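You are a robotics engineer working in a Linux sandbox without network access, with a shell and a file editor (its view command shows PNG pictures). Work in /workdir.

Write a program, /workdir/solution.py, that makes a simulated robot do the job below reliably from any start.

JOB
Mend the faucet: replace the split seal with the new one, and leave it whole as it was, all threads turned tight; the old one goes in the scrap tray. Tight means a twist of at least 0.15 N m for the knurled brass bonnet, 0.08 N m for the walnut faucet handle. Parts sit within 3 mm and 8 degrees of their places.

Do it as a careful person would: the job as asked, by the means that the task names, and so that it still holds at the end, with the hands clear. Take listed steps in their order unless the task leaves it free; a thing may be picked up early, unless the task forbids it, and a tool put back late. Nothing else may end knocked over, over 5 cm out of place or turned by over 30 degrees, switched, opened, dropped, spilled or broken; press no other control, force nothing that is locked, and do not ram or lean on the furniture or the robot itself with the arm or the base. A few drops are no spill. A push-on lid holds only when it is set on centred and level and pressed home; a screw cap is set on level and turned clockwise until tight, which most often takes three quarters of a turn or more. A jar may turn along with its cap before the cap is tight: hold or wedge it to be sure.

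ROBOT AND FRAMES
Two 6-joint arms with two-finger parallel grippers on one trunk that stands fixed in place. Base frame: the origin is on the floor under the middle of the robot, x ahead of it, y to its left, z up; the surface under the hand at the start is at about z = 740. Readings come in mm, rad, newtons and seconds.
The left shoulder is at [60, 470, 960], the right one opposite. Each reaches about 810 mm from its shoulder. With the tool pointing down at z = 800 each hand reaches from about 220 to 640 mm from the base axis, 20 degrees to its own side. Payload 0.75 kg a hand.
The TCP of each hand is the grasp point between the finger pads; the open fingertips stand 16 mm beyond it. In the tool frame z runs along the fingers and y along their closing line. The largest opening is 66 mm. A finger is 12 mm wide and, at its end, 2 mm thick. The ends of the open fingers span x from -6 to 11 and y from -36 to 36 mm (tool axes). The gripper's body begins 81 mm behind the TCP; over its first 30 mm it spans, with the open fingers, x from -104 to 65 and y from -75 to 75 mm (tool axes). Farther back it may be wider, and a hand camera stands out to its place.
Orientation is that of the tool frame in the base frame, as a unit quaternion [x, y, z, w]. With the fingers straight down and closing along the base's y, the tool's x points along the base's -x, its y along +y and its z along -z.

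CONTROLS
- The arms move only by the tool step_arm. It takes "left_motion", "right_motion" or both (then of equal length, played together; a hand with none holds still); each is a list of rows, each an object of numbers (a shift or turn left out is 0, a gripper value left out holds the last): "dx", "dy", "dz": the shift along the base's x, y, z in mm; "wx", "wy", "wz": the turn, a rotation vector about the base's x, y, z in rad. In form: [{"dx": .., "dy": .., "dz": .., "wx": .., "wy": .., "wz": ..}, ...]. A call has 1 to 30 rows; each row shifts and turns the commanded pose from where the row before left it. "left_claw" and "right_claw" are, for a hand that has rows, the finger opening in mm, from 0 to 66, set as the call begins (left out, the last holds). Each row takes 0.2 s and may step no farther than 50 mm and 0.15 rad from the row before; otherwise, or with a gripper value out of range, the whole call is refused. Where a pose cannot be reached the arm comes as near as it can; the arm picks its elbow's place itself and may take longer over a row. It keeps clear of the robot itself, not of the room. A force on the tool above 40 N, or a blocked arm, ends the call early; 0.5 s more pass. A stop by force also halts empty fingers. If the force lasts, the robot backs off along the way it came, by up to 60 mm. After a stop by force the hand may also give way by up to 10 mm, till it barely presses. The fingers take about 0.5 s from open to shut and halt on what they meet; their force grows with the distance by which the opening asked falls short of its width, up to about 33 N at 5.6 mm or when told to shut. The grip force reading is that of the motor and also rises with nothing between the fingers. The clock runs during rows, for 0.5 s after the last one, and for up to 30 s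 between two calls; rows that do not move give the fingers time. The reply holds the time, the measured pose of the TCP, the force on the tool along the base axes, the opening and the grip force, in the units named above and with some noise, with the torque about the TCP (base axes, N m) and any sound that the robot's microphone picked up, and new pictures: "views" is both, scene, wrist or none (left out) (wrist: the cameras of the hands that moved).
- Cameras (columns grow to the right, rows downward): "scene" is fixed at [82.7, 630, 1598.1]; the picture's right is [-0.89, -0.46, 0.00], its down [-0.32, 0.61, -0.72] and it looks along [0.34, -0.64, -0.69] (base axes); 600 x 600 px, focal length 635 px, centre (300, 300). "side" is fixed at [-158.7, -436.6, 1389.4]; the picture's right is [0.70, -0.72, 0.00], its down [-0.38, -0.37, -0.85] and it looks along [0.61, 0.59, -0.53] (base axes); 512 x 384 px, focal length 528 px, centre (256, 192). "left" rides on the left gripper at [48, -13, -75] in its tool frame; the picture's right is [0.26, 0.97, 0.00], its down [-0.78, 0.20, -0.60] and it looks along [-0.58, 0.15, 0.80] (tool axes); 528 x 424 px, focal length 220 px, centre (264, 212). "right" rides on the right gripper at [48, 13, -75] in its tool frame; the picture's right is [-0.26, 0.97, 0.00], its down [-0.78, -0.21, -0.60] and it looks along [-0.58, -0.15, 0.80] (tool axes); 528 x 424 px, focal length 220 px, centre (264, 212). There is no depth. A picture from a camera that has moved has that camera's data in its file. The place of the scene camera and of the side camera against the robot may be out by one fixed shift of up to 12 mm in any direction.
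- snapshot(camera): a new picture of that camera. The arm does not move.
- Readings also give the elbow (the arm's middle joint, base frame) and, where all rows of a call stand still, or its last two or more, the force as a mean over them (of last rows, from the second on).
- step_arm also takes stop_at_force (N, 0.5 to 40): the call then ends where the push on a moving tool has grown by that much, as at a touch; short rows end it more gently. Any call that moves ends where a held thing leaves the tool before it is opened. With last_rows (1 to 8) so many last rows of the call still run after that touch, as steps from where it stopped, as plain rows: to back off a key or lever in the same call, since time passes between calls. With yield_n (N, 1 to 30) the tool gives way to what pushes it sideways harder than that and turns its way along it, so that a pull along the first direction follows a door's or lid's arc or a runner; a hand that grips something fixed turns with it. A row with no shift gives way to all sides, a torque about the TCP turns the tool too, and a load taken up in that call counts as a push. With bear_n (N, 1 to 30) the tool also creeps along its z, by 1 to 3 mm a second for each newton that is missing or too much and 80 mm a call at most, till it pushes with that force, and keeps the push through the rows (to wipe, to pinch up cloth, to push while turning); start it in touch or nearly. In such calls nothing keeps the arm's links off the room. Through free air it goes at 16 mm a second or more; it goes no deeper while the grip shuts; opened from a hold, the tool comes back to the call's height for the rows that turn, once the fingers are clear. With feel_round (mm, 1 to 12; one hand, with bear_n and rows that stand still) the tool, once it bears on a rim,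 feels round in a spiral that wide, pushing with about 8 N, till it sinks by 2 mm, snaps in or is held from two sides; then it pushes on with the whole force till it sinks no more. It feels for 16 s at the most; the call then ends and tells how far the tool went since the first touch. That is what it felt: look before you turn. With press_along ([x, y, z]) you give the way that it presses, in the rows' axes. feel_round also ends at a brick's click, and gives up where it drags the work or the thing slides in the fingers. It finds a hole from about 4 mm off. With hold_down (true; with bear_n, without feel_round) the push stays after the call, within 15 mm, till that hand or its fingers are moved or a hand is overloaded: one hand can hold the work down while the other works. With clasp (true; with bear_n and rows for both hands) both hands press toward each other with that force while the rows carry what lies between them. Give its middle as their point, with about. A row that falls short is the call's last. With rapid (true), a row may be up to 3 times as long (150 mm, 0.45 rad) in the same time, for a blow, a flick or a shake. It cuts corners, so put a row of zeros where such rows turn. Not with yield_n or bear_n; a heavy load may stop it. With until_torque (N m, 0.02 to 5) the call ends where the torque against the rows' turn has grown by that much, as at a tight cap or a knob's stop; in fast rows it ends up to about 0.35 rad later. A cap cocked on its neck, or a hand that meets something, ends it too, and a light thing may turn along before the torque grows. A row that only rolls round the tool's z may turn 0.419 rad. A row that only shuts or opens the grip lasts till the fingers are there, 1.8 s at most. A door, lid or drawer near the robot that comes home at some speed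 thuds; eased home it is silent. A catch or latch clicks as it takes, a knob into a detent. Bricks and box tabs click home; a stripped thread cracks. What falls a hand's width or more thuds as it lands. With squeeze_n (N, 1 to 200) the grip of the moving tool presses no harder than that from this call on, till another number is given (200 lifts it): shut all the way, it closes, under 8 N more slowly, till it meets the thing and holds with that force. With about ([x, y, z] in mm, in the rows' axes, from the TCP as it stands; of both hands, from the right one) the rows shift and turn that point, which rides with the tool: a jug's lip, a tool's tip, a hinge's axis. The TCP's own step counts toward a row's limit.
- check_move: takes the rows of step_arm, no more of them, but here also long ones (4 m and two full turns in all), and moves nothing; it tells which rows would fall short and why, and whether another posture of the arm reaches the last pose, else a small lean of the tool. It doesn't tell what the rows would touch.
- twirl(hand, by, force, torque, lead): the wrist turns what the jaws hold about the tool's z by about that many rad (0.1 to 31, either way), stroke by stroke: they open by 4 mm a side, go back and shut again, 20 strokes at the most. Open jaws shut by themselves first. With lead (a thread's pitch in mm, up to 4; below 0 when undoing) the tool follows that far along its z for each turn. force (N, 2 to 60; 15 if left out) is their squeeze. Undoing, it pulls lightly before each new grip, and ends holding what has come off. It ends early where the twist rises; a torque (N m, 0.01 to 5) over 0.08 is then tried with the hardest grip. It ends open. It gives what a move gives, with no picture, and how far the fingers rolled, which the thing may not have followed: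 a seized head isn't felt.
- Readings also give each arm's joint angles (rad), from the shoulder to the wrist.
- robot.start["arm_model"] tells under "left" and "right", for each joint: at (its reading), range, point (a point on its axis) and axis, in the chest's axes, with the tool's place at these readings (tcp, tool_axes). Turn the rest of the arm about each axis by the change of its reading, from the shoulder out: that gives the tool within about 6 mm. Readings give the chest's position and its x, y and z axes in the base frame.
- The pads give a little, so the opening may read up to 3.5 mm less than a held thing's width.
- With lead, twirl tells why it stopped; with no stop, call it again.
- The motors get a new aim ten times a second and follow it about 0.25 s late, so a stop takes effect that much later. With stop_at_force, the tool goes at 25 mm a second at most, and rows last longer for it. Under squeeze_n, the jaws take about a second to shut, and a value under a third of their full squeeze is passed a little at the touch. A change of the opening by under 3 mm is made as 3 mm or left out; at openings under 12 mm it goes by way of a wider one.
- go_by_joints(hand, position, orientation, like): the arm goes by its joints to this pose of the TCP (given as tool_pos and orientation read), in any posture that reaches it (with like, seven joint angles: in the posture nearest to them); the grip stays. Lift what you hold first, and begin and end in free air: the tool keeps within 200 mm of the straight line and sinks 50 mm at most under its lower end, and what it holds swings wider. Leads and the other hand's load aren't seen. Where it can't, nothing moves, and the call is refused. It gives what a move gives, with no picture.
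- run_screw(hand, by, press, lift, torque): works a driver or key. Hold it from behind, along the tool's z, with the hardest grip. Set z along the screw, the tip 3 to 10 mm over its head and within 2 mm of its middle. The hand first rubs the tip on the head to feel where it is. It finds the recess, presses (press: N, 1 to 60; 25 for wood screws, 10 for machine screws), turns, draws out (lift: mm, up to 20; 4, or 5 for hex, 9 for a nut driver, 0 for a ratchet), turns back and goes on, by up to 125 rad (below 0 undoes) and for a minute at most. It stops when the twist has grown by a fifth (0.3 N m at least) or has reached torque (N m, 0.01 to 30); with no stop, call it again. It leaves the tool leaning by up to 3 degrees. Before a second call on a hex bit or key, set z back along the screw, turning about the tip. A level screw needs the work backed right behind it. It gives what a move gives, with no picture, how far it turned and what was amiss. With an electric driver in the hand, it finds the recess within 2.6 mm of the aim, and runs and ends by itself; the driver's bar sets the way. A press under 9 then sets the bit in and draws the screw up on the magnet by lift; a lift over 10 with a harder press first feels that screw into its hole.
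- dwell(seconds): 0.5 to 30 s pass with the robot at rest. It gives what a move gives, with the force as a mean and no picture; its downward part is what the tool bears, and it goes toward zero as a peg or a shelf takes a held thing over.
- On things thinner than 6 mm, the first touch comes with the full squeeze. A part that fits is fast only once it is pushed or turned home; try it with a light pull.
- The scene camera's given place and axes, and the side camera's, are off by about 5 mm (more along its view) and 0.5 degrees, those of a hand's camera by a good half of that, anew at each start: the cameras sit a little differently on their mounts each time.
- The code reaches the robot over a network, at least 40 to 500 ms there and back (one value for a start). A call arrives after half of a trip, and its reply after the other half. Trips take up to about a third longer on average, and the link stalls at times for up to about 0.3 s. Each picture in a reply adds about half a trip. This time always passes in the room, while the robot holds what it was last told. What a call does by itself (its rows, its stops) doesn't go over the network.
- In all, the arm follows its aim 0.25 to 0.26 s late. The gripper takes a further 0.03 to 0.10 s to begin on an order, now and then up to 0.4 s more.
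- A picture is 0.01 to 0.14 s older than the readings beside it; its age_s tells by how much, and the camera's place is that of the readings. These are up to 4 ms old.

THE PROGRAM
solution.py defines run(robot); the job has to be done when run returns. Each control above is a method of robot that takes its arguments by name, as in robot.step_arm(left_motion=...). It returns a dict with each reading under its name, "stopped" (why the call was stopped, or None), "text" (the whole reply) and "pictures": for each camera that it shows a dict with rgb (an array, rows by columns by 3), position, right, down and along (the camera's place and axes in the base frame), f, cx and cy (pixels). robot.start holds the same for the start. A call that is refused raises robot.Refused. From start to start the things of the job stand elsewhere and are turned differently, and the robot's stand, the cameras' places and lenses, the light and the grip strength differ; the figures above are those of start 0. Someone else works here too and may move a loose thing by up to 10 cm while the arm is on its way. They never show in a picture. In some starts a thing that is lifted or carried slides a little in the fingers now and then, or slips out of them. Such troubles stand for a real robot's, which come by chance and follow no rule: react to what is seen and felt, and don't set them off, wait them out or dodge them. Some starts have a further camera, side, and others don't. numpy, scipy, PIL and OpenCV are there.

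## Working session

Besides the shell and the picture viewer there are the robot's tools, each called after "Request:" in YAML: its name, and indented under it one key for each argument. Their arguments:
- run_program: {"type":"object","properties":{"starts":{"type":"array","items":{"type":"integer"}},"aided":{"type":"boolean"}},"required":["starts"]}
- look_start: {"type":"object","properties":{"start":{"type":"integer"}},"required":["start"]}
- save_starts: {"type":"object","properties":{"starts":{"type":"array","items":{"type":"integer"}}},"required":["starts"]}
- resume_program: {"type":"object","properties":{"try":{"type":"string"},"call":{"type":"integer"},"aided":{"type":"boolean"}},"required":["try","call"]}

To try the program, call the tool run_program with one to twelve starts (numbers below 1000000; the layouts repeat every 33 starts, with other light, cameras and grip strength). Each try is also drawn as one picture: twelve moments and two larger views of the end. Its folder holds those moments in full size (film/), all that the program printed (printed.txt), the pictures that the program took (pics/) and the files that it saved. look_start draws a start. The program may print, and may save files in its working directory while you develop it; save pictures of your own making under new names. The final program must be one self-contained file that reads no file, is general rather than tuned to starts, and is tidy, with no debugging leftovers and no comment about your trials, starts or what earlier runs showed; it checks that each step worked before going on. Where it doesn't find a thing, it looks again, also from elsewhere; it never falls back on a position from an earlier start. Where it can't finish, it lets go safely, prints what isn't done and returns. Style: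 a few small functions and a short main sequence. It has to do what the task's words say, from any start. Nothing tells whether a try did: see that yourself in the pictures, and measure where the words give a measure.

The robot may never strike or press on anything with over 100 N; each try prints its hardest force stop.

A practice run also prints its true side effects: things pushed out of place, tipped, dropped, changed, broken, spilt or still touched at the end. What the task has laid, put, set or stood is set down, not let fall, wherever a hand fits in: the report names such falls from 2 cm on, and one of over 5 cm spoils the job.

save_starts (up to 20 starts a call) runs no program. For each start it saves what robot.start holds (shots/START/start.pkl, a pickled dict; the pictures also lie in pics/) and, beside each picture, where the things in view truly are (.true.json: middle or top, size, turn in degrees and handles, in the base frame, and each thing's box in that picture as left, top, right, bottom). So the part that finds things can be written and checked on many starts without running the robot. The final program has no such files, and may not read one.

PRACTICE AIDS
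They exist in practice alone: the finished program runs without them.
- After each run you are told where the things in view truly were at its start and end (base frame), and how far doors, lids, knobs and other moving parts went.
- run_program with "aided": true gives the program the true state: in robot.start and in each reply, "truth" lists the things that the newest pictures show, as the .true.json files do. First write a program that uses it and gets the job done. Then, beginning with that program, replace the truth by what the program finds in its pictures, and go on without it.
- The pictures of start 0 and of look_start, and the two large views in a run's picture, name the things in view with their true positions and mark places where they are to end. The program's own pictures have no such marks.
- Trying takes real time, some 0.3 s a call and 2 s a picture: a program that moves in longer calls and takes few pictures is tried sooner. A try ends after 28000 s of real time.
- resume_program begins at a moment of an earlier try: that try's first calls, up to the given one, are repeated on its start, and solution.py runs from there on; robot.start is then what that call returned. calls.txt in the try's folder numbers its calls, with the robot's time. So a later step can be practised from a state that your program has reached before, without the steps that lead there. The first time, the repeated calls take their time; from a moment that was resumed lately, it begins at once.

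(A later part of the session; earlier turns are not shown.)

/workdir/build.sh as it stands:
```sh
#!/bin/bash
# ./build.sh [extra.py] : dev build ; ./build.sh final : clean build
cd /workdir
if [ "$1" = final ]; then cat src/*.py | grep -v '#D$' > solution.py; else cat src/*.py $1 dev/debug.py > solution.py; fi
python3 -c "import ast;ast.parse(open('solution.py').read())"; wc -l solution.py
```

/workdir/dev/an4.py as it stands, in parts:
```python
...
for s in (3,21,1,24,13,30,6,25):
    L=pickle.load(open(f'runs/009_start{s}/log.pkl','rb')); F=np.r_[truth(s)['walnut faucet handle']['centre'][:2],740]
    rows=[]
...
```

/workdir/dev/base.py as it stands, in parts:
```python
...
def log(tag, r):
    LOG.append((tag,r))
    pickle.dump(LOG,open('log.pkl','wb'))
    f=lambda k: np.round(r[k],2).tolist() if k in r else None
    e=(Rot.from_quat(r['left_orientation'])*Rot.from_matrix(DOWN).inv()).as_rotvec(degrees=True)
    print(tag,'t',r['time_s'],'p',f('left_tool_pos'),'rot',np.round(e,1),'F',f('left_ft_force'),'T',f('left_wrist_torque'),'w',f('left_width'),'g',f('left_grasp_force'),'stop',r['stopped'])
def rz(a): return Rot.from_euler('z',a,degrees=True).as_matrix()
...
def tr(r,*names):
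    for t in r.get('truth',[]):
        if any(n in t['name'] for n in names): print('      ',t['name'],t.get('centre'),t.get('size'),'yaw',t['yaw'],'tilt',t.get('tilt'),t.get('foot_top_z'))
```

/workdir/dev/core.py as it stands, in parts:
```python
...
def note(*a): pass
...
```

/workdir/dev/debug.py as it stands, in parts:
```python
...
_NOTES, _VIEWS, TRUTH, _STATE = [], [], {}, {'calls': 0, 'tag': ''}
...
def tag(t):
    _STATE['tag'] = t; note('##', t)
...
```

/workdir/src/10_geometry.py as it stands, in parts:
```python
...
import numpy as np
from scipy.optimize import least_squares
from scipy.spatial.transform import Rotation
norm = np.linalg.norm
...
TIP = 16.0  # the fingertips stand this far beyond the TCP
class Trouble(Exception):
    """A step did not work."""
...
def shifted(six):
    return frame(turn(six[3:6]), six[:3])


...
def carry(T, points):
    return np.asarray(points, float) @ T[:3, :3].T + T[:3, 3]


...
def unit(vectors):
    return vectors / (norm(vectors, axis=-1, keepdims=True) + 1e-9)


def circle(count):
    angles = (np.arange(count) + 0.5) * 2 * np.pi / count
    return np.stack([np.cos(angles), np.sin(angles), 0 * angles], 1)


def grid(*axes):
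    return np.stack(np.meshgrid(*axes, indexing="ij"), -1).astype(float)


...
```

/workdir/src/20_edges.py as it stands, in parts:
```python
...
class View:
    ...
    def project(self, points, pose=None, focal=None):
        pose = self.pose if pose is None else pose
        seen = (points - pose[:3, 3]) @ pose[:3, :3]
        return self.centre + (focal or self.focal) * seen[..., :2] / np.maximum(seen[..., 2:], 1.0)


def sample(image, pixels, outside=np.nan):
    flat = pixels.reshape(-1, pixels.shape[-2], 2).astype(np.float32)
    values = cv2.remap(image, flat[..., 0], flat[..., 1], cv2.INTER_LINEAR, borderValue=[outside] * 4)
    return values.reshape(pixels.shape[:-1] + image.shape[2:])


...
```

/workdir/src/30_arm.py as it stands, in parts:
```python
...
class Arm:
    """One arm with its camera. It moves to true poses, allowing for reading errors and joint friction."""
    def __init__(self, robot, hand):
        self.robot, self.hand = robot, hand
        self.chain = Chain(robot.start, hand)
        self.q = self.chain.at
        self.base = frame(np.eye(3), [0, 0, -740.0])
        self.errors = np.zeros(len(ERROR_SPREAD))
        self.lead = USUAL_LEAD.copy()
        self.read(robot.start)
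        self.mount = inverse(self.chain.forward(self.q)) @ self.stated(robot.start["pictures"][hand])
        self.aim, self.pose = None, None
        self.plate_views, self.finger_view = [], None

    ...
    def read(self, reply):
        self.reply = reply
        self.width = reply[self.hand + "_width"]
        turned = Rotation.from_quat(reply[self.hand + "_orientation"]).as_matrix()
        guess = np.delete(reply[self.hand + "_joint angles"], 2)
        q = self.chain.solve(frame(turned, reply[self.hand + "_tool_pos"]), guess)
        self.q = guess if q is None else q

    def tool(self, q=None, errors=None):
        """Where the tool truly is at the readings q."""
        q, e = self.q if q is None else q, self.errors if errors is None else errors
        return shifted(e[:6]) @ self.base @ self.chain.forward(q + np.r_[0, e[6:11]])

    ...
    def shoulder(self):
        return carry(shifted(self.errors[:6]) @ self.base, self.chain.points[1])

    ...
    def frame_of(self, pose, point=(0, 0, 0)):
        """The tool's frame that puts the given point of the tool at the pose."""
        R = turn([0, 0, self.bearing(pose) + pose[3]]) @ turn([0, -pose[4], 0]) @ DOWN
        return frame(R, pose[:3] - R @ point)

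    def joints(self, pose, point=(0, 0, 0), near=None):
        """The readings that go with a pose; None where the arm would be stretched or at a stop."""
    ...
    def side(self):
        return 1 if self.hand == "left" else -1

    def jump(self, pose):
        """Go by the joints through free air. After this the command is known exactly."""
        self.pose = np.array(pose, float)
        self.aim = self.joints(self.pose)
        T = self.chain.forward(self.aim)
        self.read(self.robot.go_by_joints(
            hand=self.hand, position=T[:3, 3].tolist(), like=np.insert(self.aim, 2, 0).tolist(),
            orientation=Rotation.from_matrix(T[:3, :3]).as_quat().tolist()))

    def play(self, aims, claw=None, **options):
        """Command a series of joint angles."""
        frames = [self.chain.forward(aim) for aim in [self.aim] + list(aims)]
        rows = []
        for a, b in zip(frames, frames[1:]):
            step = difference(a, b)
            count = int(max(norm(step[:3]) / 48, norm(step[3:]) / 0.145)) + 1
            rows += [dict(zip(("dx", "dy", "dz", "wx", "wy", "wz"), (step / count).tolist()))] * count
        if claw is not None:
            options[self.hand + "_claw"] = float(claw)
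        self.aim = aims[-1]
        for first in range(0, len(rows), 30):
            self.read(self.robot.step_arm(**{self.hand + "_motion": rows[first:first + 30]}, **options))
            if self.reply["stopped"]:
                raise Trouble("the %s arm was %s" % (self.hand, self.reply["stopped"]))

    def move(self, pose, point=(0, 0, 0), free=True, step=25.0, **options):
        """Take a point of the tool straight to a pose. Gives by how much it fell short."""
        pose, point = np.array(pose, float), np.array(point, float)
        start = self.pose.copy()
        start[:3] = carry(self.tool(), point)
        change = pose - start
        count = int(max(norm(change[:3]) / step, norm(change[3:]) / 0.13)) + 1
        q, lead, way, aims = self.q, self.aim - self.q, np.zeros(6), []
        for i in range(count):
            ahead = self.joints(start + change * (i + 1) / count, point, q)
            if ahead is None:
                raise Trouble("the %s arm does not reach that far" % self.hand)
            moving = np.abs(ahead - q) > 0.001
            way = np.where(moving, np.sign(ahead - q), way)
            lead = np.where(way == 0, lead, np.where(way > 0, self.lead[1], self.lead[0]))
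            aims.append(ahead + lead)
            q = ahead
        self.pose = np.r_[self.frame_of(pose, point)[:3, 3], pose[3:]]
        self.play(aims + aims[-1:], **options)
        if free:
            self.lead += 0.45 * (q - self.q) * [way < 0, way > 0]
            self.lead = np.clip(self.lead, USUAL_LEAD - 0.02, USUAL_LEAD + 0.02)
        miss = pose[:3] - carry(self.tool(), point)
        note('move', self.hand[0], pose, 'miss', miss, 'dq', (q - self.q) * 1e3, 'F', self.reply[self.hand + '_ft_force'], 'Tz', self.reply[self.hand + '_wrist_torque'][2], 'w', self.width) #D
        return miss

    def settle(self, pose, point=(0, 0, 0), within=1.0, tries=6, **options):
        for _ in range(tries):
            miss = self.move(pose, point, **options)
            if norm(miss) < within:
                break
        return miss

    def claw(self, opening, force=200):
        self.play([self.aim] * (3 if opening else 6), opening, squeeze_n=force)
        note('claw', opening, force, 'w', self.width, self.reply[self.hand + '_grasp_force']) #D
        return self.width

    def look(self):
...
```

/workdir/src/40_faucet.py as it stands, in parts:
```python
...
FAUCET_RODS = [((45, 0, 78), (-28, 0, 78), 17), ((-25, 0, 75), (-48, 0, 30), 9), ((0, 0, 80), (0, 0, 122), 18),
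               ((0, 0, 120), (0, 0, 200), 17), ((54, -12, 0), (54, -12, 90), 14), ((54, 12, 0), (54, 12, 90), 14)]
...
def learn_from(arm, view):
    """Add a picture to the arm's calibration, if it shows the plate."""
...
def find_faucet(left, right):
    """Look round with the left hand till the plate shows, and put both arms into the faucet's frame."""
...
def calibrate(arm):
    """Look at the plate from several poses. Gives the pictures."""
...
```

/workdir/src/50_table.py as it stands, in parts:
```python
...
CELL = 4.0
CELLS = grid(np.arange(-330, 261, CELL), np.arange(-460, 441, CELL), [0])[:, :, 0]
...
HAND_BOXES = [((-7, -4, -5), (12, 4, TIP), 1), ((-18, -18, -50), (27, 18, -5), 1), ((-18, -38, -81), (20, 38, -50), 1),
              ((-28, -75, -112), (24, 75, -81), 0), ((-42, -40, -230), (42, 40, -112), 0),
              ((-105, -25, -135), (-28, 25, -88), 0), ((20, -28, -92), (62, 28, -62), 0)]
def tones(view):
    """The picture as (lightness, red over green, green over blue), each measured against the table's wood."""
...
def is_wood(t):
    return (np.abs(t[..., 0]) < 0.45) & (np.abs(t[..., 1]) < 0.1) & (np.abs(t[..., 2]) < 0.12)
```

View /workdir/v/a.png

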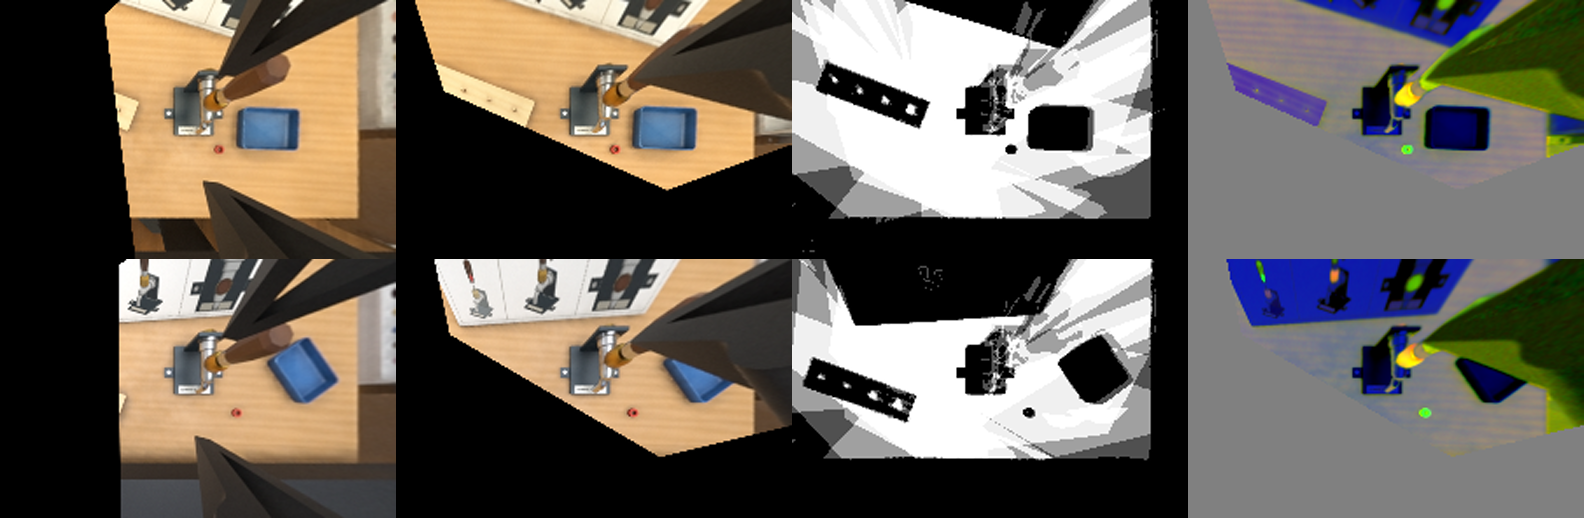

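```bash
cd /workdir; cat >> src/50_table.py <<'E'

def hand_points(width):
    points = []
    for low, high, widens in HAND_BOXES:
        spread = np.array([0, widens * width / 2, 0])
        sides = [np.linspace(a, b, int((b - a) / 13) + 2) for a, b in zip(low - spread, high + spread)]
        points.append(grid(*sides).reshape(-1, 3))
    return np.concatenate(points)


def rod_points(a, b, radius):
    way = unit(np.subtract(b, a))
    first = unit(np.cross(way, [0.1, 1, 0.1]))
    ring = circle(10) @ np.array([first, np.cross(way, first), way]) * radius
    return (np.linspace(a, b, int(norm(np.subtract(b, a)) / 7) + 2)[:, None] + ring).reshape(-1, 3)


class Table:
    """What is known of the table: bare wood, things that stand in the way, and where the parts are."""

    def __init__(self, views):
        self.views = list(views)
        self.bare = np.any([is_wood(sample(tones(v), v.project(CELLS))) for v in views], 0)
        self.bare = ndimage.binary_opening(self.bare, np.ones((3, 3)))
        x, y = CELLS[..., 0], CELLS[..., 1]
        self.plate = (abs(x - 5) < 62) & (abs(y) < 52) | (abs(x) < 19) & (abs(y) < 74)
        self.bare &= ~self.plate
        self.places = {}
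        self.mounted = [BONNET, HANDLE]
        self.tray = None

    def clear(self, place, radius=26):
        self.bare |= (norm(CELLS[..., :2] - place[:2], axis=-1) < radius) & ~self.plate

    def obstacles(self, but=None):
        """Points on all that a hand must not meet. What is not wood is taken as low, but the leaflet slopes up."""
        covered = ~self.bare & ~self.plate
        for place in self.places.values():
            covered &= norm(CELLS[..., :2] - place[:2], axis=-1) > 20
        covered = ndimage.binary_opening(covered, np.ones((2, 2)))
        tray = norm(CELLS[..., :2] - self.tray[:2], axis=-1) < 82 if self.tray is not None else covered & False
        leaflet = ndimage.binary_opening(covered & ~tray & (CELLS[..., 0] > 66), np.ones((10, 10)))
        heights = np.where(leaflet, np.minimum(np.cumsum(leaflet, 0) * CELL * 2.8, 270), np.where(tray, 27, 48))
        if but is SCRAP:
            covered &= ~tray
        points = [np.c_[CELLS[covered][:, :2], heights[covered]], CELLS[self.plate] + [0, 0, 6]]
        points += [rod_points(*rod) for rod in FAUCET_RODS[:2] + FAUCET_RODS[4:] + [((0, 0, 80), (0, 0, 143), 11)]]
        standing = [(part, np.array([0, 0, part.seat])) for part in self.mounted] + list(self.places.items())
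        points += [rod_points(at, at + [0, 0, part.height], part.radius) for part, at in standing if part is not but]
        return cKDTree(np.concatenate(points))


def room(arm, pose, point, width, obstacles):
    """How far the hand stays from everything at this pose, up to 25 mm."""
    points = carry(arm.frame_of(pose, point), hand_points(width))
    return min(obstacles.query(points, distance_upper_bound=25)[0].min(), 25)


def plan(arm, place, tilts, point_at, width, obstacles):
    """The easiest pose that brings the tool's point_at(tilt) to a place from above, and its cost."""
    best = (np.inf, None)
    for tilt in tilts:
        for yaw in sorted(np.linspace(-2.8, 2.8, 17), key=abs):
            cost = 25 * abs(tilt) + 2 * abs(yaw)
            if cost >= best[0]:
                break
            poses = [np.r_[place[:2], place[2] + rise, yaw, tilt] for rise in (0, 45)]
            gap = min(room(arm, pose, point_at(tilt), width, obstacles) for pose in poses)
            cost += 1.5 * (25 - gap)
            if gap > 6 and cost < best[0] and all(arm.joints(pose, point_at(tilt)) is not None for pose in poses):
                best = (cost, poses[0])
    return best


def free_spot(table, part, users):
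    """A bare spot near the faucet where each of the users (arm, tilts) can set the part down or take it."""
    gap = ndimage.distance_transform_edt(table.bare) * CELL
    cost = 0.25 * norm(CELLS[..., :2], axis=-1) + 1.5 * np.maximum(60 - gap, 0) + np.maximum(CELLS[..., 0], 0)
    cost[(gap < 24) | (norm(CELLS[..., :2], axis=-1) < 105)] = np.inf
    for other, place in table.places.items():
        if other is not part:
            away = norm(CELLS[..., :2] - place[:2], axis=-1)
            cost += np.maximum(95 - away, 0) + np.where(away < 42, np.inf, 0)
    for arm, _ in users:
        reach = norm(CELLS[..., :2] - arm.shoulder()[:2], axis=-1)
        cost += np.maximum(reach - (500 if len(users) == 1 else 570), 0) + np.maximum(340 - reach, 0)
    obstacles = table.obstacles(but=part)
    for _ in range(12):
        spot = CELLS.reshape(-1, 3)[cost.argmin()]
        if np.isfinite(cost.min()) and all(
                plan(arm, spot, tilts, part.point, part.opening, obstacles)[1] is not None for arm, tilts in users):
            return spot
        cost[norm(CELLS - spot, axis=-1) < 22] = np.inf
    raise Trouble("there is no room on the table for the " + part.name)

E
cat > src/15_parts.py <<'E'

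# ---------------------------------------------------------------- the parts

class Part:
    """A round part: its size, its height on the faucet, and where and how hard the fingers take it."""

    def __init__(self, name, radius, height, seat, pinch, level, force=200, torque=0.0):
        self.name, self.radius, self.height, self.seat = name, radius, height, seat
        self.pinch, self.level, self.force, self.torque = np.array(pinch, float), level, force, torque
        self.opening = 2 * radius + 18

    def point(self, tilt):
        """The middle of the part's foot in the tool's frame, when it is taken with this tilt."""
        return self.pinch + (self.level + 4 * abs(np.sin(tilt))) * np.array([np.sin(tilt), 0, np.cos(tilt)])

    def fills(self, width):
        return 2 * self.radius - 7 < width < 2 * self.radius + 3


HANDLE = Part("handle", 15.5, 84, 126, (0.5, 0, 4), 70, torque=0.08)
BONNET = Part("bonnet", 16, 31, 90, (0.5, 0, 4), 19, torque=0.15)
RING = Part("friction ring", 10, 8, 109, (3.5, 0, 13), 4.7, 15)
OLD_SEAL = Part("split seal", 10, 9, 100, (3.5, 0, 13), 5, 15)
NEW_SEAL = Part("new seal", 10, 9, 100, (3.5, 0, 13), 5, 15)
SCRAP = "scrap tray"
STEM_TOP = 143.0

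E
sed -i 's/^from scipy.optimize import least_squares$/from scipy import ndimage\nfrom scipy.optimize import least_squares\nfrom scipy.spatial import cKDTree/' src/10_geometry.py
python3 - <<'E'
import re
s=open('/workdir/src/30_arm.py').read()
s=s.replace('''            if self.reply["stopped"]:
                raise Trouble("the %s arm was %s" % (self.hand, self.reply["stopped"]))
''','''            if self.reply["stopped"]:
                note('STOP', self.reply['stopped']) #D
                self.aim = self.q + self.lead.mean(0) * [0, 1, 1, 0, 0, 0]
                self.lost = True
                if "until_torque" not in options:
                    raise Trouble("the %s arm met something" % self.hand)
                return
''')
s=s.replace('''        self.aim, self.pose = None, None
''','''        self.aim, self.pose, self.lost = None, None, True
''')
s=s.replace('''        self.pose = np.array(pose, float)
        self.aim = self.joints(self.pose)
''','''        self.pose, self.lost = np.array(pose, float), False
        self.aim = self.joints(self.pose)
''')
s=s.replace('''    def play(self''','''    def at(self, point=(0, 0, 0)):
        return carry(self.tool(), point)

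    def play(self''')
s=s.replace("carry(self.tool(), point)\n        change","self.at(point)\n        change").replace("miss = pose[:3] - carry(self.tool(), point)","miss = pose[:3] - self.at(point)")
open('/workdir/src/30_arm.py','w').write(s)
E
cat > dev/e7.py <<'E'
NAMES={HANDLE:'walnut faucet handle',BONNET:'knurled brass bonnet',RING:'white friction ring',OLD_SEAL:'split seal',NEW_SEAL:'new seal',SCRAP:'scrap tray'}
F0=np.zeros(3)
def true(part):
    t=TRUTH[NAMES[part]]; return np.r_[t['centre'][:2],t['foot_top_z'][0]]-F0
def lift(arm, height, point):
    pose=np.r_[arm.at(point)[:2],height,arm.pose[3:]]
    while arm.joints(pose,point) is None: pose[:2]+=10*unit(arm.shoulder()[:2]-pose[:2])
    return pose
def travel(arm,table,pose,point):
    height=(228 if HANDLE in table.mounted else 160)
    if arm.at(point)[2]<height-10: arm.move(lift(arm,height,point),point)
    over=np.r_[pose[:2],max(height,pose[2]),pose[3:]]
    while arm.joints(over,point) is None: over[:2]+=10*unit(arm.shoulder()[:2]-over[:2])
    arm.move(over,point); 
    if arm.lost: arm.jump(arm.pose)
    arm.move(pose,point)
def stance(arm,part):
    for tilt,span in [(0,1.6),(.07,1.3),(.14,1.1),(.21,1.0),(.28,.9),(.35,.8)]:
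        poses=[(0,0,STEM_TOP+22,0,tilt)]+[(0,0,part.seat+16,s*span,tilt) for s in(-1,1) if part.torque]
        if all(arm.joints(np.array(p,float),part.point(tilt)) is not None for p in poses): return tilt,span
    raise Trouble('reach')
def draw_off(arm,part,point):
    while arm.at(point)[2]<STEM_TOP+3:
        arm.move([0,0,arm.at(point)[2]+7,*arm.pose[3:]],point,free=False,step=4)
    arm.move([0,0,STEM_TOP+15,*arm.pose[3:]],point); tag('held '+part.name); arm.look()
def unscrew(arm,table,part):
    tag('unscrew '+part.name)
    tilt,span=stance(arm,part); point=part.point(tilt); z=part.seat; note('stance',tilt,span)
    arm.claw(part.opening+6); travel(arm,table,np.array([0,0,z+45,0,tilt]),point); learn_from(arm,arm.look())
    arm.move([0,0,z,0,tilt],point); arm.look()
    for stroke in range(20):
        arm.settle([0,0,z,-span,tilt],point,1.3,3); arm.claw(0); h=arm.at(point)[2]
        if stroke==0:
            for a in (.03,.06,.1,.15,.2,.3,.45,.6): arm.move([0,0,z,-span+a,tilt],point,free=False)
        z+=1.6*span/np.pi
        arm.move([0,0,z,span,tilt],point,free=False)
        arm.move([0,0,z+7,span,tilt],point,free=False); rise=arm.at(point)[2]-h; note('stroke',stroke,'rise',rise)
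        if rise>4: break
        arm.move([0,0,z,span,tilt],point,free=False); arm.claw(part.opening)
    table.mounted.remove(part)
    arm.move([0,0,arm.at(point)[2]+2,0,tilt],point,free=False)
    draw_off(arm,part,point); return tilt
def take_ring(arm,table,part):
    tag('take '+part.name)
    tilt,span=stance(arm,part); point=part.point(tilt)
    arm.claw(part.opening); travel(arm,table,np.array([0,0,STEM_TOP+8,0,tilt]),point); learn_from(arm,arm.look())
    arm.settle([0,0,part.seat,0,tilt],point,.8,8); arm.look(); arm.claw(0,part.force); arm.look()
    draw_off(arm,part,point); return tilt
def set_down(arm,table,part,tilt,spot,tilts=None):
    tag('set '+part.name); point=part.point(tilt)
    cost,pose=plan(arm,spot,tilts or [tilt],lambda t:point,part.opening,table.obstacles(but=SCRAP if tilts else part)); note('plan',cost,pose)
    travel(arm,table,pose+[0,0,40,0,0],point); arm.look()
    arm.move(pose+[0,0,8,0,0],point); arm.move(pose-[0,0,2,0,0],point,free=False,step=3); arm.look(); arm.claw(part.opening)
    arm.move(pose+[0,0,45,0,0],point); tag('stands '+part.name); arm.look(); table.places[part]=spot; note('truly',true(part),'wanted',spot)
def pick(arm,table,part,tilts):
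    tag('pick '+part.name); place=true(part); place[2]=0
    cost,pose=plan(arm,place,tilts,part.point,part.opening,table.obstacles(but=part)); note('plan',cost,pose); point=part.point(pose[4])
    arm.claw(part.opening); travel(arm,table,pose+[0,0,45,0,0],point); arm.look(); pose[:2]=true(part)[:2]
    arm.move(pose+[0,0,12,0,0],point); arm.settle(pose,point,.9); arm.look(); arm.claw(0,part.force); arm.move(pose+[0,0,40,0,0],point); tag('held '+part.name); arm.look()
    del table.places[part]; table.clear(place); return pose[4]
def put_on(arm,table,part,tilt):
    tag('put '+part.name); point=part.point(tilt)
    travel(arm,table,np.array([0,0,STEM_TOP+15,0,tilt]),point); learn_from(arm,arm.look())
    arm.settle([0,0,STEM_TOP+3,0,tilt],point,.8); arm.look(); note('truly',true(part),'thought',arm.at(point))
    end=part.seat+(3 if part.torque else -2)
    while True:
        z=max(arm.at(point)[2]-7,end); miss=arm.move([0,0,z,0,tilt],point,free=False,step=3)
        if z==end or miss[2]<-4: break
    arm.look(); note('truly',true(part),'thought',arm.at(point))
def leave(arm,part,tilt):
    point=part.point(tilt); arm.claw(part.opening); arm.move([0,0,part.seat+45,*arm.pose[3:]],point); tag('on '+part.name); arm.look(); note('truly',true(part))
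def screw(arm,table,part,tilt):
    tag('screw '+part.name); point=part.point(tilt); span=stance(arm,part)[1]; start=0
    for stroke in range(16):
        for a in np.linspace(start,-span,1 if stroke<4 else 12,endpoint=False)[::-1]*-1+start-span if 0 else np.linspace(start,-span,2 if stroke<5 else 13)[1:]:
            arm.move([0,0,arm.at(point)[2]-2.5,a,tilt],point,free=False)
            if abs(arm.reply['left_wrist_torque'][2])>part.torque+.2: break
        else:
            z=arm.at(point)[2]; arm.claw(part.opening); arm.settle([0,0,z,span,tilt],point,1.3,3); arm.claw(0); start=span; continue
        break
    note(arm.reply['text'][-500:]); table.mounted.append(part); leave(arm,part,tilt)
def rest(arm,table):
    travel(arm,table,np.r_[arm.shoulder()[:2]+[200,-70*arm.side()],300,0,0],np.array([0,0,TIP]))
ANY=[0,.12,-.12,.25,-.25,.38,-.38,.5]
def run(robot):
    left,right=Arm(robot,'left'),Arm(robot,'right')
    F0[:]=[*TRUTH[NAMES[HANDLE]]['centre'][:2],740]
    right.jump([250,-400,320,0,0]); left.jump([280,170,340,0.3,0])
    tag('survey'); find_faucet(left,right); table=Table(calibrate(left)); table.tray=true(SCRAP); table.places[NEW_SEAL]=true(NEW_SEAL)
    tilts={}
    for part in (HANDLE,BONNET,RING):
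        tilts[part]=t=(unscrew if part.torque else take_ring)(left,table,part); set_down(left,table,part,t,free_spot(table,part,[(left,[t])]))
    t=take_ring(left,table,OLD_SEAL); spot=table.tray+[0,0,4]; ready=False
    def change():
        nonlocal ready
        rest(left,table)
        if not ready:
            tag('survey'); right.base=shifted(left.errors[:6]*[0,0,0,0,0,0])@right.base; right.pose[:3]=right.at(); calibrate(right); ready=True
    if plan(left,spot,ANY,lambda _:OLD_SEAL.point(t),30,table.obstacles(but=SCRAP))[1] is not None: set_down(left,table,OLD_SEAL,t,spot,ANY)
    else:
        set_down(left,table,OLD_SEAL,t,free_spot(table,OLD_SEAL,[(left,[t]),(right,ANY)])); change()
        t2=pick(right,table,OLD_SEAL,ANY); set_down(right,table,OLD_SEAL,t2,spot,ANY)
    del table.places[OLD_SEAL]
    direct=[t,t+.1,t+.2]
    if plan(left,true(NEW_SEAL),direct,NEW_SEAL.point,38,table.obstacles(but=NEW_SEAL))[1] is None:
        change(); t2=pick(right,table,NEW_SEAL,ANY); set_down(right,table,NEW_SEAL,t2,free_spot(table,NEW_SEAL,[(right,[t2]),(left,direct)]))
    if ready: rest(right,table)
    t=pick(left,table,NEW_SEAL,direct); put_on(left,table,NEW_SEAL,t); leave(left,NEW_SEAL,t)
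    t=pick(left,table,RING,[tilts[RING]]); put_on(left,table,RING,t); leave(left,RING,t)
    for part in (BONNET,HANDLE):
        t=pick(left,table,part,[tilts[part]]); put_on(left,table,part,t); screw(left,table,part,t)
    rest(left,table)
E
./build.sh dev/e7.py
```

```text
796 solution.py
```

Request:
run_program:
  starts: [3]
  aided: true

```text
start 3: the program ran to its end; ended at 1104 s after 597 calls; force stops 0; side effects: none; picture: runs/013_start3/film.png
truly, at the start (base frame, mm): new seal middle [279.0, -37.0, 744.0], turned -103.0 degrees; knurled brass bonnet middle [370.0, 60.0, 845.0], turned -90.0 degrees; walnut faucet handle middle [370.0, 60.0, 908.0], turned -90.0 degrees; scrap top [371.0, -173.0, 744.0], turned 35.0 degrees; scrap tray middle [371.0, -173.0, 753.0], turned 35.0 degrees; leaflet middle [585.0, 152.0, 873.0], turned -86.0 degrees; peg board middle [328.0, 342.0, 751.0], turned -110.0 degrees
truly, at the end (base frame, mm): new seal middle [371.0, 61.0, 844.0], turned -98.0 degrees; knurled brass bonnet middle [370.0, 60.0, 845.0], turned -114.0 degrees; walnut faucet handle middle [370.0, 60.0, 908.0], turned -165.0 degrees; split seal middle [372.0, -171.0, 748.0], turned 2.0 degrees; scrap top [371.0, -173.0, 744.0], turned 35.0 degrees; peg board middle [328.0, 342.0, 751.0], turned -110.0 degrees; scrap tray middle [371.0, -173.0, 753.0], turned 35.0 degrees
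cpu 15 s, 75 views
```

```bash
cd /workdir
N=runs/013_start3/notes.txt; grep -E "##|stroke|truly|stance|plan|SOUND|STOP|claw 0" $N | cut -c1-110 | awk '{printf "%s | ", $0} NR%3==0{print ""}' | cut -c1-260 | head -70
```

```text
2 ## survey | 18 ## unscrew handle | 18 stance 0 1.60 | 
29 claw 0 200 w 29.90 27.10 | 39 stroke 0 rise 1.23 | 45 claw 0 200 w 29.70 26.60 | 
47 stroke 1 rise 1.19 | 52 claw 0 200 w 29.70 26.90 | 54 stroke 2 rise 0.92 | 
60 claw 0 200 w 29.70 26.90 | 62 stroke 3 rise 0.61 | 67 claw 0 200 w 29.70 27.00 | 
69 stroke 4 rise 1.95 | 75 claw 0 200 w 29.40 26.80 | 77 stroke 5 rise 5.80 | 
82 ## held handle | 83 ## set handle | 83 plan 0.00 [-114.    0.    0.    0.    0.] | 
91 ## stands handle | 92 truly [-113.   -2.    0.] wanted [-114.    0.    0.] | 92 ## unscrew bonnet | 
92 stance 0 1.60 | 103 claw 0 200 w 31.10 27.10 | 113 stroke 0 rise 3.55 | 
118 claw 0 200 w 30.40 26.80 | 120 stroke 1 rise 1.78 | 125 claw 0 200 w 30.60 27.50 | 
127 stroke 2 rise 1.59 | 132 claw 0 200 w 30.40 27.30 | 134 stroke 3 rise 0.88 | 
140 claw 0 200 w 30.80 26.80 | 142 stroke 4 rise 0.38 | 148 claw 0 200 w 30.40 26.80 | 
150 stroke 5 rise 2.03 | 156 claw 0 200 w 30.60 27.20 | 158 stroke 6 rise 6.10 | 
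172 ## held bonnet | 173 ## set bonnet | 173 plan 1.40 [-78.  104.    0.   -0.7   0. ] | 
181 ## stands bonnet | 182 truly [-79. 102.   0.] wanted [-78. 104.   0.] | 182 ## take friction ring | 
190 claw 0 15 w 18.60 15.90 | 202 ## held friction ring | 203 ## set friction ring | 
203 plan 0.00 [  2. 156.   0.   0.   0.] | 211 ## stands friction ring | 212 truly [  3. 156.   0.] wanted [  2. 156.   0.] | 
212 ## take split seal | 227 claw 0 15 w 18.60 12.50 | 237 ## held split seal | 
238 ## set split seal | 238 plan 2.80 [-142.  -140.     0.     1.4    0. ] | 246 ## stands split seal | 
247 truly [-140. -141.    0.] wanted [-142. -140.    0.] | 250 ## survey | 264 ## pick split seal | 
264 plan 2.10 [-140. -141.    0.   -1.    0.] | 274 claw 0 15 w 13.80 15.30 | 275 ## held split seal | 
276 ## set split seal | 276 plan 0.00 [   1. -233.    4.    0.    0.] | 285 ## stands split seal | 
286 truly [   2. -231.    4.] wanted [   1. -233.    4.] | 289 ## pick new seal | 289 plan 0.91 [-91. -97.   0.   0.   0.] | 
302 claw 0 15 w 13.80 14.20 | 303 ## held new seal | 304 ## put new seal | 
315 truly [ -1.   1. 146.] thought [ -0.7   0.2 144.7] | 323 truly [  0.   0. 103.] thought [  0.8  -1.1 101.1] | 325 ## on new seal | 
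326 truly [  0.   0. 100.] | 326 ## pick friction ring | 326 plan 0.00 [  3. 156.   0.   0.   0.] | 
339 claw 0 15 w 18.40 15.90 | 340 ## held friction ring | 341 ## put friction ring | 
352 truly [  0.  -1. 147.] thought [ -1.1  -0.2 147.1] | 355 truly [  1.  -2. 136.] thought [  0.8  -1.4 139.3] | 357 ## on friction ring | 
358 truly [  2.  -3. 128.] | 358 ## pick bonnet | 358 plan 1.40 [-79.  102.    0.   -0.7   0. ] | 
369 claw 0 200 w 30.60 27.20 | 370 ## held bonnet | 371 ## put bonnet | 
379 truly [  0.   0. 146.] thought [  0.2   0.  146.6] | 385 truly [  1.  -1. 122.] thought [  1.3  -1.6 122.4] | 385 ## screw bonnet | 
390 claw 0 200 w 30.60 27.30 | 394 claw 0 200 w 30.40 26.50 | 398 claw 0 200 w 30.60 26.70 | 
402 claw 0 200 w 30.60 27.30 | 408 claw 0 200 w 26.00 27.30 | 425 claw 0 200 w 30.40 26.60 | 
442 claw 0 200 w 30.60 26.80 | 459 claw 0 200 w 30.60 26.70 | 476 claw 0 200 w 30.40 26.70 | 
493 claw 0 200 w 30.40 27.10 | 508 claw 0 200 w 30.60 27.70 | 512 ## on bonnet | 
513 truly [ 0.  0. 90.] | 513 ## pick handle | 513 plan 0.00 [-113.   -2.    0.    0.    0.] | 
526 claw 0 200 w 29.70 26.30 | 527 ## held handle | 528 ## put handle | 
538 truly [  0.   0. 146.] thought [ -0.2  -0.  146.8] | 542 truly [  0.   0. 131.] thought [  0.4  -0.4 131.5] | 542 ## screw handle | 
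548 claw 0 200 w 29.70 27.10 | 554 claw 0 200 w 29.70 27.00 | 560 claw 0 200 w 29.70 26.60 | 
566 claw 0 200 w 29.70 26.50 | 570 claw 0 200 w 29.70 26.50 | 587 claw 0 200 w 29.70 26.30 | 
594 ## on handle | 595 truly [  0.   0. 126.] | 
```

```bash
cd /workdir; N=runs/013_start3/notes.txt; f(){ sed -E 's/ dq \[[^]]*\]//; s/move l //' | cut -c1-120; }; grep -A26 "## unscrew handle" $N | tail -17| f;  grep -A26 "## unscrew bonnet" $N | tail -17 | f; grep -B22 "## on bonnet" $N | f | head -10;  awk '/## screw bonnet/,/## on bonnet/' $N | grep move | tail -14 | f; awk '/## screw handle/,/## on handle/' $N | grep move | tail -14 | f
```

```text
25 view 9 unscrew handle
26 [  0.    0.  126.   -1.6   0. ] miss [ 0.3 -0.9  2.7] F [-6.6, 6.9, -2.1] Tz 0.03 w 55.00
27 [  0.    0.  126.   -1.6   0. ] miss [1.2 0.5 2.7] F [11.7, -15.6, 0.2] Tz 0.00 w 55.00
28 [  0.    0.  126.   -1.6   0. ] miss [1.1 0.3 2.6] F [13.0, -15.7, 0.4] Tz -0.04 w 55.00
29 claw 0 200 w 29.90 27.10
30 [  0.    0.  126.   -1.6   0. ] miss [ 0.3 -0.2  2.1] F [15.6, -18.9, -0.3] Tz -0.16 w 29.90
31 [  0.    0.  126.   -1.5   0. ] miss [ 0.3 -0.5  2. ] F [-1.1, 2.5, -11.1] Tz -0.12 w 29.90
32 [  0.    0.  126.   -1.5   0. ] miss [ 0.3 -0.5  1.9] F [-3.2, 3.7, -15.2] Tz -0.15 w 29.90
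33 [  0.    0.  126.   -1.5   0. ] miss [ 0.3 -0.5  1.9] F [-11.0, 14.3, -0.1] Tz -0.16 w 29.90
34 [  0.    0.  126.   -1.4   0. ] miss [ 0.4 -0.5  1.9] F [16.3, -17.8, -0.6] Tz -0.18 w 29.90
35 [  0.    0.  126.   -1.3   0. ] miss [ 0.3 -0.3  1.9] F [12.3, -15.0, 0.0] Tz -0.18 w 29.70
36 [  0.    0.  126.   -1.2   0. ] miss [ 0.7 -0.5  1.7] F [-5.3, 5.9, -15.6] Tz -0.03 w 29.70
37 [  0.   0. 126.  -1.   0.] miss [ 0.4 -0.4  1.7] F [-1.6, 3.3, -0.4] Tz 0.02 w 29.70
38 [  0.    0.  126.8   1.6   0. ] miss [ 0.2 -0.3  1.9] F [3.4, -4.5, -2.2] Tz 0.00 w 29.70
39 [  0.    0.  133.8   1.6   0. ] miss [ 0.9 -0.9  8.7] F [-10.9, 14.0, -3.2] Tz 0.01 w 29.90
39 stroke 0 rise 1.23
40 [  0.    0.  126.8   1.6   0. ] miss [ 0.5 -0.3  1.9] F [14.4, -17.2, 0.9] Tz -0.07 w 29.70
99 view 15 unscrew bonnet
100 [ 0.   0.  90.  -1.6  0. ] miss [ 1.6 -2.6  3.5] F [3.4, -4.3, 3.8] Tz -0.02 w 55.90
101 [ 0.   0.  90.  -1.6  0. ] miss [ 0.7 -0.3  2.3] F [11.6, -14.9, -3.6] Tz 0.00 w 55.90
102 [ 0.   0.  90.  -1.6  0. ] miss [ 0.8 -0.3  1.4] F [10.2, -13.4, -4.6] Tz -0.05 w 55.90
103 claw 0 200 w 31.10 27.10
104 [ 0.   0.  90.  -1.6  0. ] miss [0.7 0.  1. ] F [-3.2, 4.5, -6.4] Tz -0.14 w 31.10
105 [ 0.   0.  90.  -1.5  0. ] miss [ 0.5 -0.1  0.8] F [-2.8, 4.6, -6.7] Tz -0.08 w 30.80
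106 [ 0.   0.  90.  -1.5  0. ] miss [ 0.3 -0.2  0.7] F [-1.0, 2.0, -4.7] Tz 0.03 w 30.40
107 [ 0.   0.  90.  -1.5  0. ] miss [ 0.3 -0.3  0.7] F [3.2, -4.0, -3.9] Tz -0.14 w 30.40
108 [ 0.   0.  90.  -1.4  0. ] miss [ 0.3 -0.5  0.6] F [8.5, -9.1, -1.9] Tz -0.13 w 30.40
109 [ 0.   0.  90.  -1.3  0. ] miss [ 0.3 -0.5  0.6] F [13.1, -14.1, 0.2] Tz -0.13 w 30.40
110 [ 0.   0.  90.  -1.2  0. ] miss [ 0.4 -0.3  0.5] F [0.3, -0.6, -8.1] Tz -0.08 w 30.40
111 [ 0.  0. 90. -1.  0.] miss [ 0.8 -0.2 -0. ] F [-6.0, 6.1, -9.7] Tz -0.02 w 30.40
112 [ 0.   0.  90.8  1.6  0. ] miss [ 0.4 -0.1  0.1] F [10.1, -13.1, -0.5] Tz -0.05 w 30.40
113 [ 0.   0.  97.8  1.6  0. ] miss [ 0.7 -0.2  5.4] F [-6.0, 6.3, -18.8] Tz 0.14 w 30.40
113 stroke 0 rise 3.55
114 [ 0.   0.  90.8  1.6  0. ] miss [ 0.4 -0.2 -1.6] F [6.5, -8.6, 9.5] Tz -0.07 w 30.40
503 [ 0.   0.  96.  -1.1  0. ] miss [ 0.  -0.4 -2.3] F [3.8, -4.7, 9.2] Tz 0.05 w 30.40
504 [ 0.   0.  95.9 -1.3  0. ] miss [-0.1 -0.4 -2.4] F [1.9, -3.7, 8.3] Tz 0.05 w 30.40
505 [ 0.   0.  95.7 -1.6  0. ] miss [ 0.  -0.3 -2.5] F [3.4, -2.8, 6.2] Tz 0.08 w 30.40
506 claw 50 200 w 50.40 0.10
507 [ 0.   0.  98.2  1.6  0. ] miss [ 0.1  0.6 -1. ] F [-1.6, 1.8, 0.3] Tz -0.01 w 50.40
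508 claw 0 200 w 30.60 27.70
509 [ 0.   0.  96.6  1.3  0. ] miss [-0.2 -0.6 -2.4] F [-4.9, 4.1, 2.3] Tz 0.29 w 30.40
510 [ 0.   0.  96.5  1.1  0. ] miss [ 2.2  0.2 -2.3] F [-5.7, 4.2, 4.2] Tz 0.36 w 31.10
510 6.0, 289.9, 1160.0]
right_tool_pos: [254.2, -399.6, 1057.0]
496 [ 0.   0.  97.   0.8  0. ] miss [ 0.6 -0.2 -2.3] F [-13.1, 15.2, 3.0] Tz 0.07 w 30.40
497 [ 0.   0.  96.8  0.5  0. ] miss [ 0.5 -0.3 -2.4] F [-5.0, 6.1, 5.6] Tz 0.06 w 30.40
498 [ 0.   0.  96.7  0.3  0. ] miss [ 0.5 -0.3 -2.4] F [-5.2, 5.3, 5.0] Tz 0.08 w 30.40
499 [ 0.   0.  96.6  0.   0. ] miss [ 0.3 -0.4 -2.4] F [-4.4, 5.2, 4.4] Tz 0.05 w 30.40
500 [ 0.   0.  96.5 -0.3  0. ] miss [ 0.3 -0.3 -2.5] F [0.5, -0.9, 5.2] Tz 0.02 w 30.40
501 [ 0.   0.  96.5 -0.5  0. ] miss [ 0.3 -0.4 -2. ] F [-4.3, 3.2, 3.8] Tz 0.08 w 30.40
502 [ 0.   0.  96.  -0.8  0. ] miss [ 0.3 -0.5 -2.5] F [-1.0, 0.2, 5.4] Tz 0.05 w 30.40
503 [ 0.   0.  96.  -1.1  0. ] miss [ 0.  -0.4 -2.3] F [3.8, -4.7, 9.2] Tz 0.05 w 30.40
504 [ 0.   0.  95.9 -1.3  0. ] miss [-0.1 -0.4 -2.4] F [1.9, -3.7, 8.3] Tz 0.05 w 30.40
505 [ 0.   0.  95.7 -1.6  0. ] miss [ 0.  -0.3 -2.5] F [3.4, -2.8, 6.2] Tz 0.08 w 30.40
507 [ 0.   0.  98.2  1.6  0. ] miss [ 0.1  0.6 -1. ] F [-1.6, 1.8, 0.3] Tz -0.01 w 50.40
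509 [ 0.   0.  96.6  1.3  0. ] miss [-0.2 -0.6 -2.4] F [-4.9, 4.1, 2.3] Tz 0.29 w 30.40
510 [ 0.   0.  96.5  1.1  0. ] miss [ 2.2  0.2 -2.3] F [-5.7, 4.2, 4.2] Tz 0.36 w 31.10
512 [  0.    0.  135.    1.1   0. ] miss [ 2.  -1.7  2.5] F [1.8, -3.0, -7.4] Tz 0.00 w 49.90
578 [  0.    0.  125.4  -0.5   0. ] miss [ 0.2 -0.8 -2.4] F [0.9, -0.3, 8.3] Tz 0.03 w 29.70
579 [  0.    0.  125.3  -0.8   0. ] miss [-0.3 -0.6 -2.5] F [5.2, -6.7, 13.0] Tz -0.02 w 29.70
580 [  0.    0.  125.3  -1.1   0. ] miss [-0.2 -0.6 -2.4] F [3.0, -3.8, 8.1] Tz -0.02 w 29.70
581 [  0.    0.  125.2  -1.3   0. ] miss [-0.4 -0.6 -2.4] F [5.7, -6.8, 11.5] Tz 0.01 w 29.70
582 [  0.    0.  125.1  -1.6   0. ] miss [-0.3 -0.5 -2.6] F [6.0, -6.9, 11.3] Tz 0.01 w 29.70
584 [  0.    0.  127.7   1.6   0. ] miss [ 0.8 -0.9  3.4] F [-9.3, 11.4, -3.0] Tz 0.00 w 48.80
585 [  0.    0.  127.7   1.6   0. ] miss [-0.8  0.4  2. ] F [14.2, -16.8, 1.2] Tz -0.03 w 48.80
586 [  0.    0.  127.7   1.6   0. ] miss [-0.3 -0.7  0.9] F [14.2, -17.4, 1.1] Tz 0.02 w 48.80
588 [  0.    0.  124.3   1.3   0. ] miss [-0.2 -0.3 -2.4] F [-2.7, 1.9, 6.8] Tz -0.02 w 29.70
589 [  0.    0.  124.2   1.1   0. ] miss [-0.3 -0.2 -2.5] F [-9.6, 11.9, 1.9] Tz -0.01 w 29.70
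590 [  0.    0.  124.2   0.8   0. ] miss [-0.7 -0.3 -2.4] F [-5.4, 8.8, 1.2] Tz 0.01 w 29.70
591 [  0.    0.  124.2   0.5   0. ] miss [-0.6  0.  -2.4] F [0.9, -1.2, 3.5] Tz 0.08 w 29.70
592 [  0.    0.  124.    0.3   0. ] miss [-0.9  0.1 -2.5] F [1.0, -0.7, 4.1] Tz 0.37 w 29.70
594 [  0.    0.  171.    0.3   0. ] miss [ 2.4 -1.8  3.1] F [2.0, -2.6, -6.1] Tz 0.00 w 48.80
```

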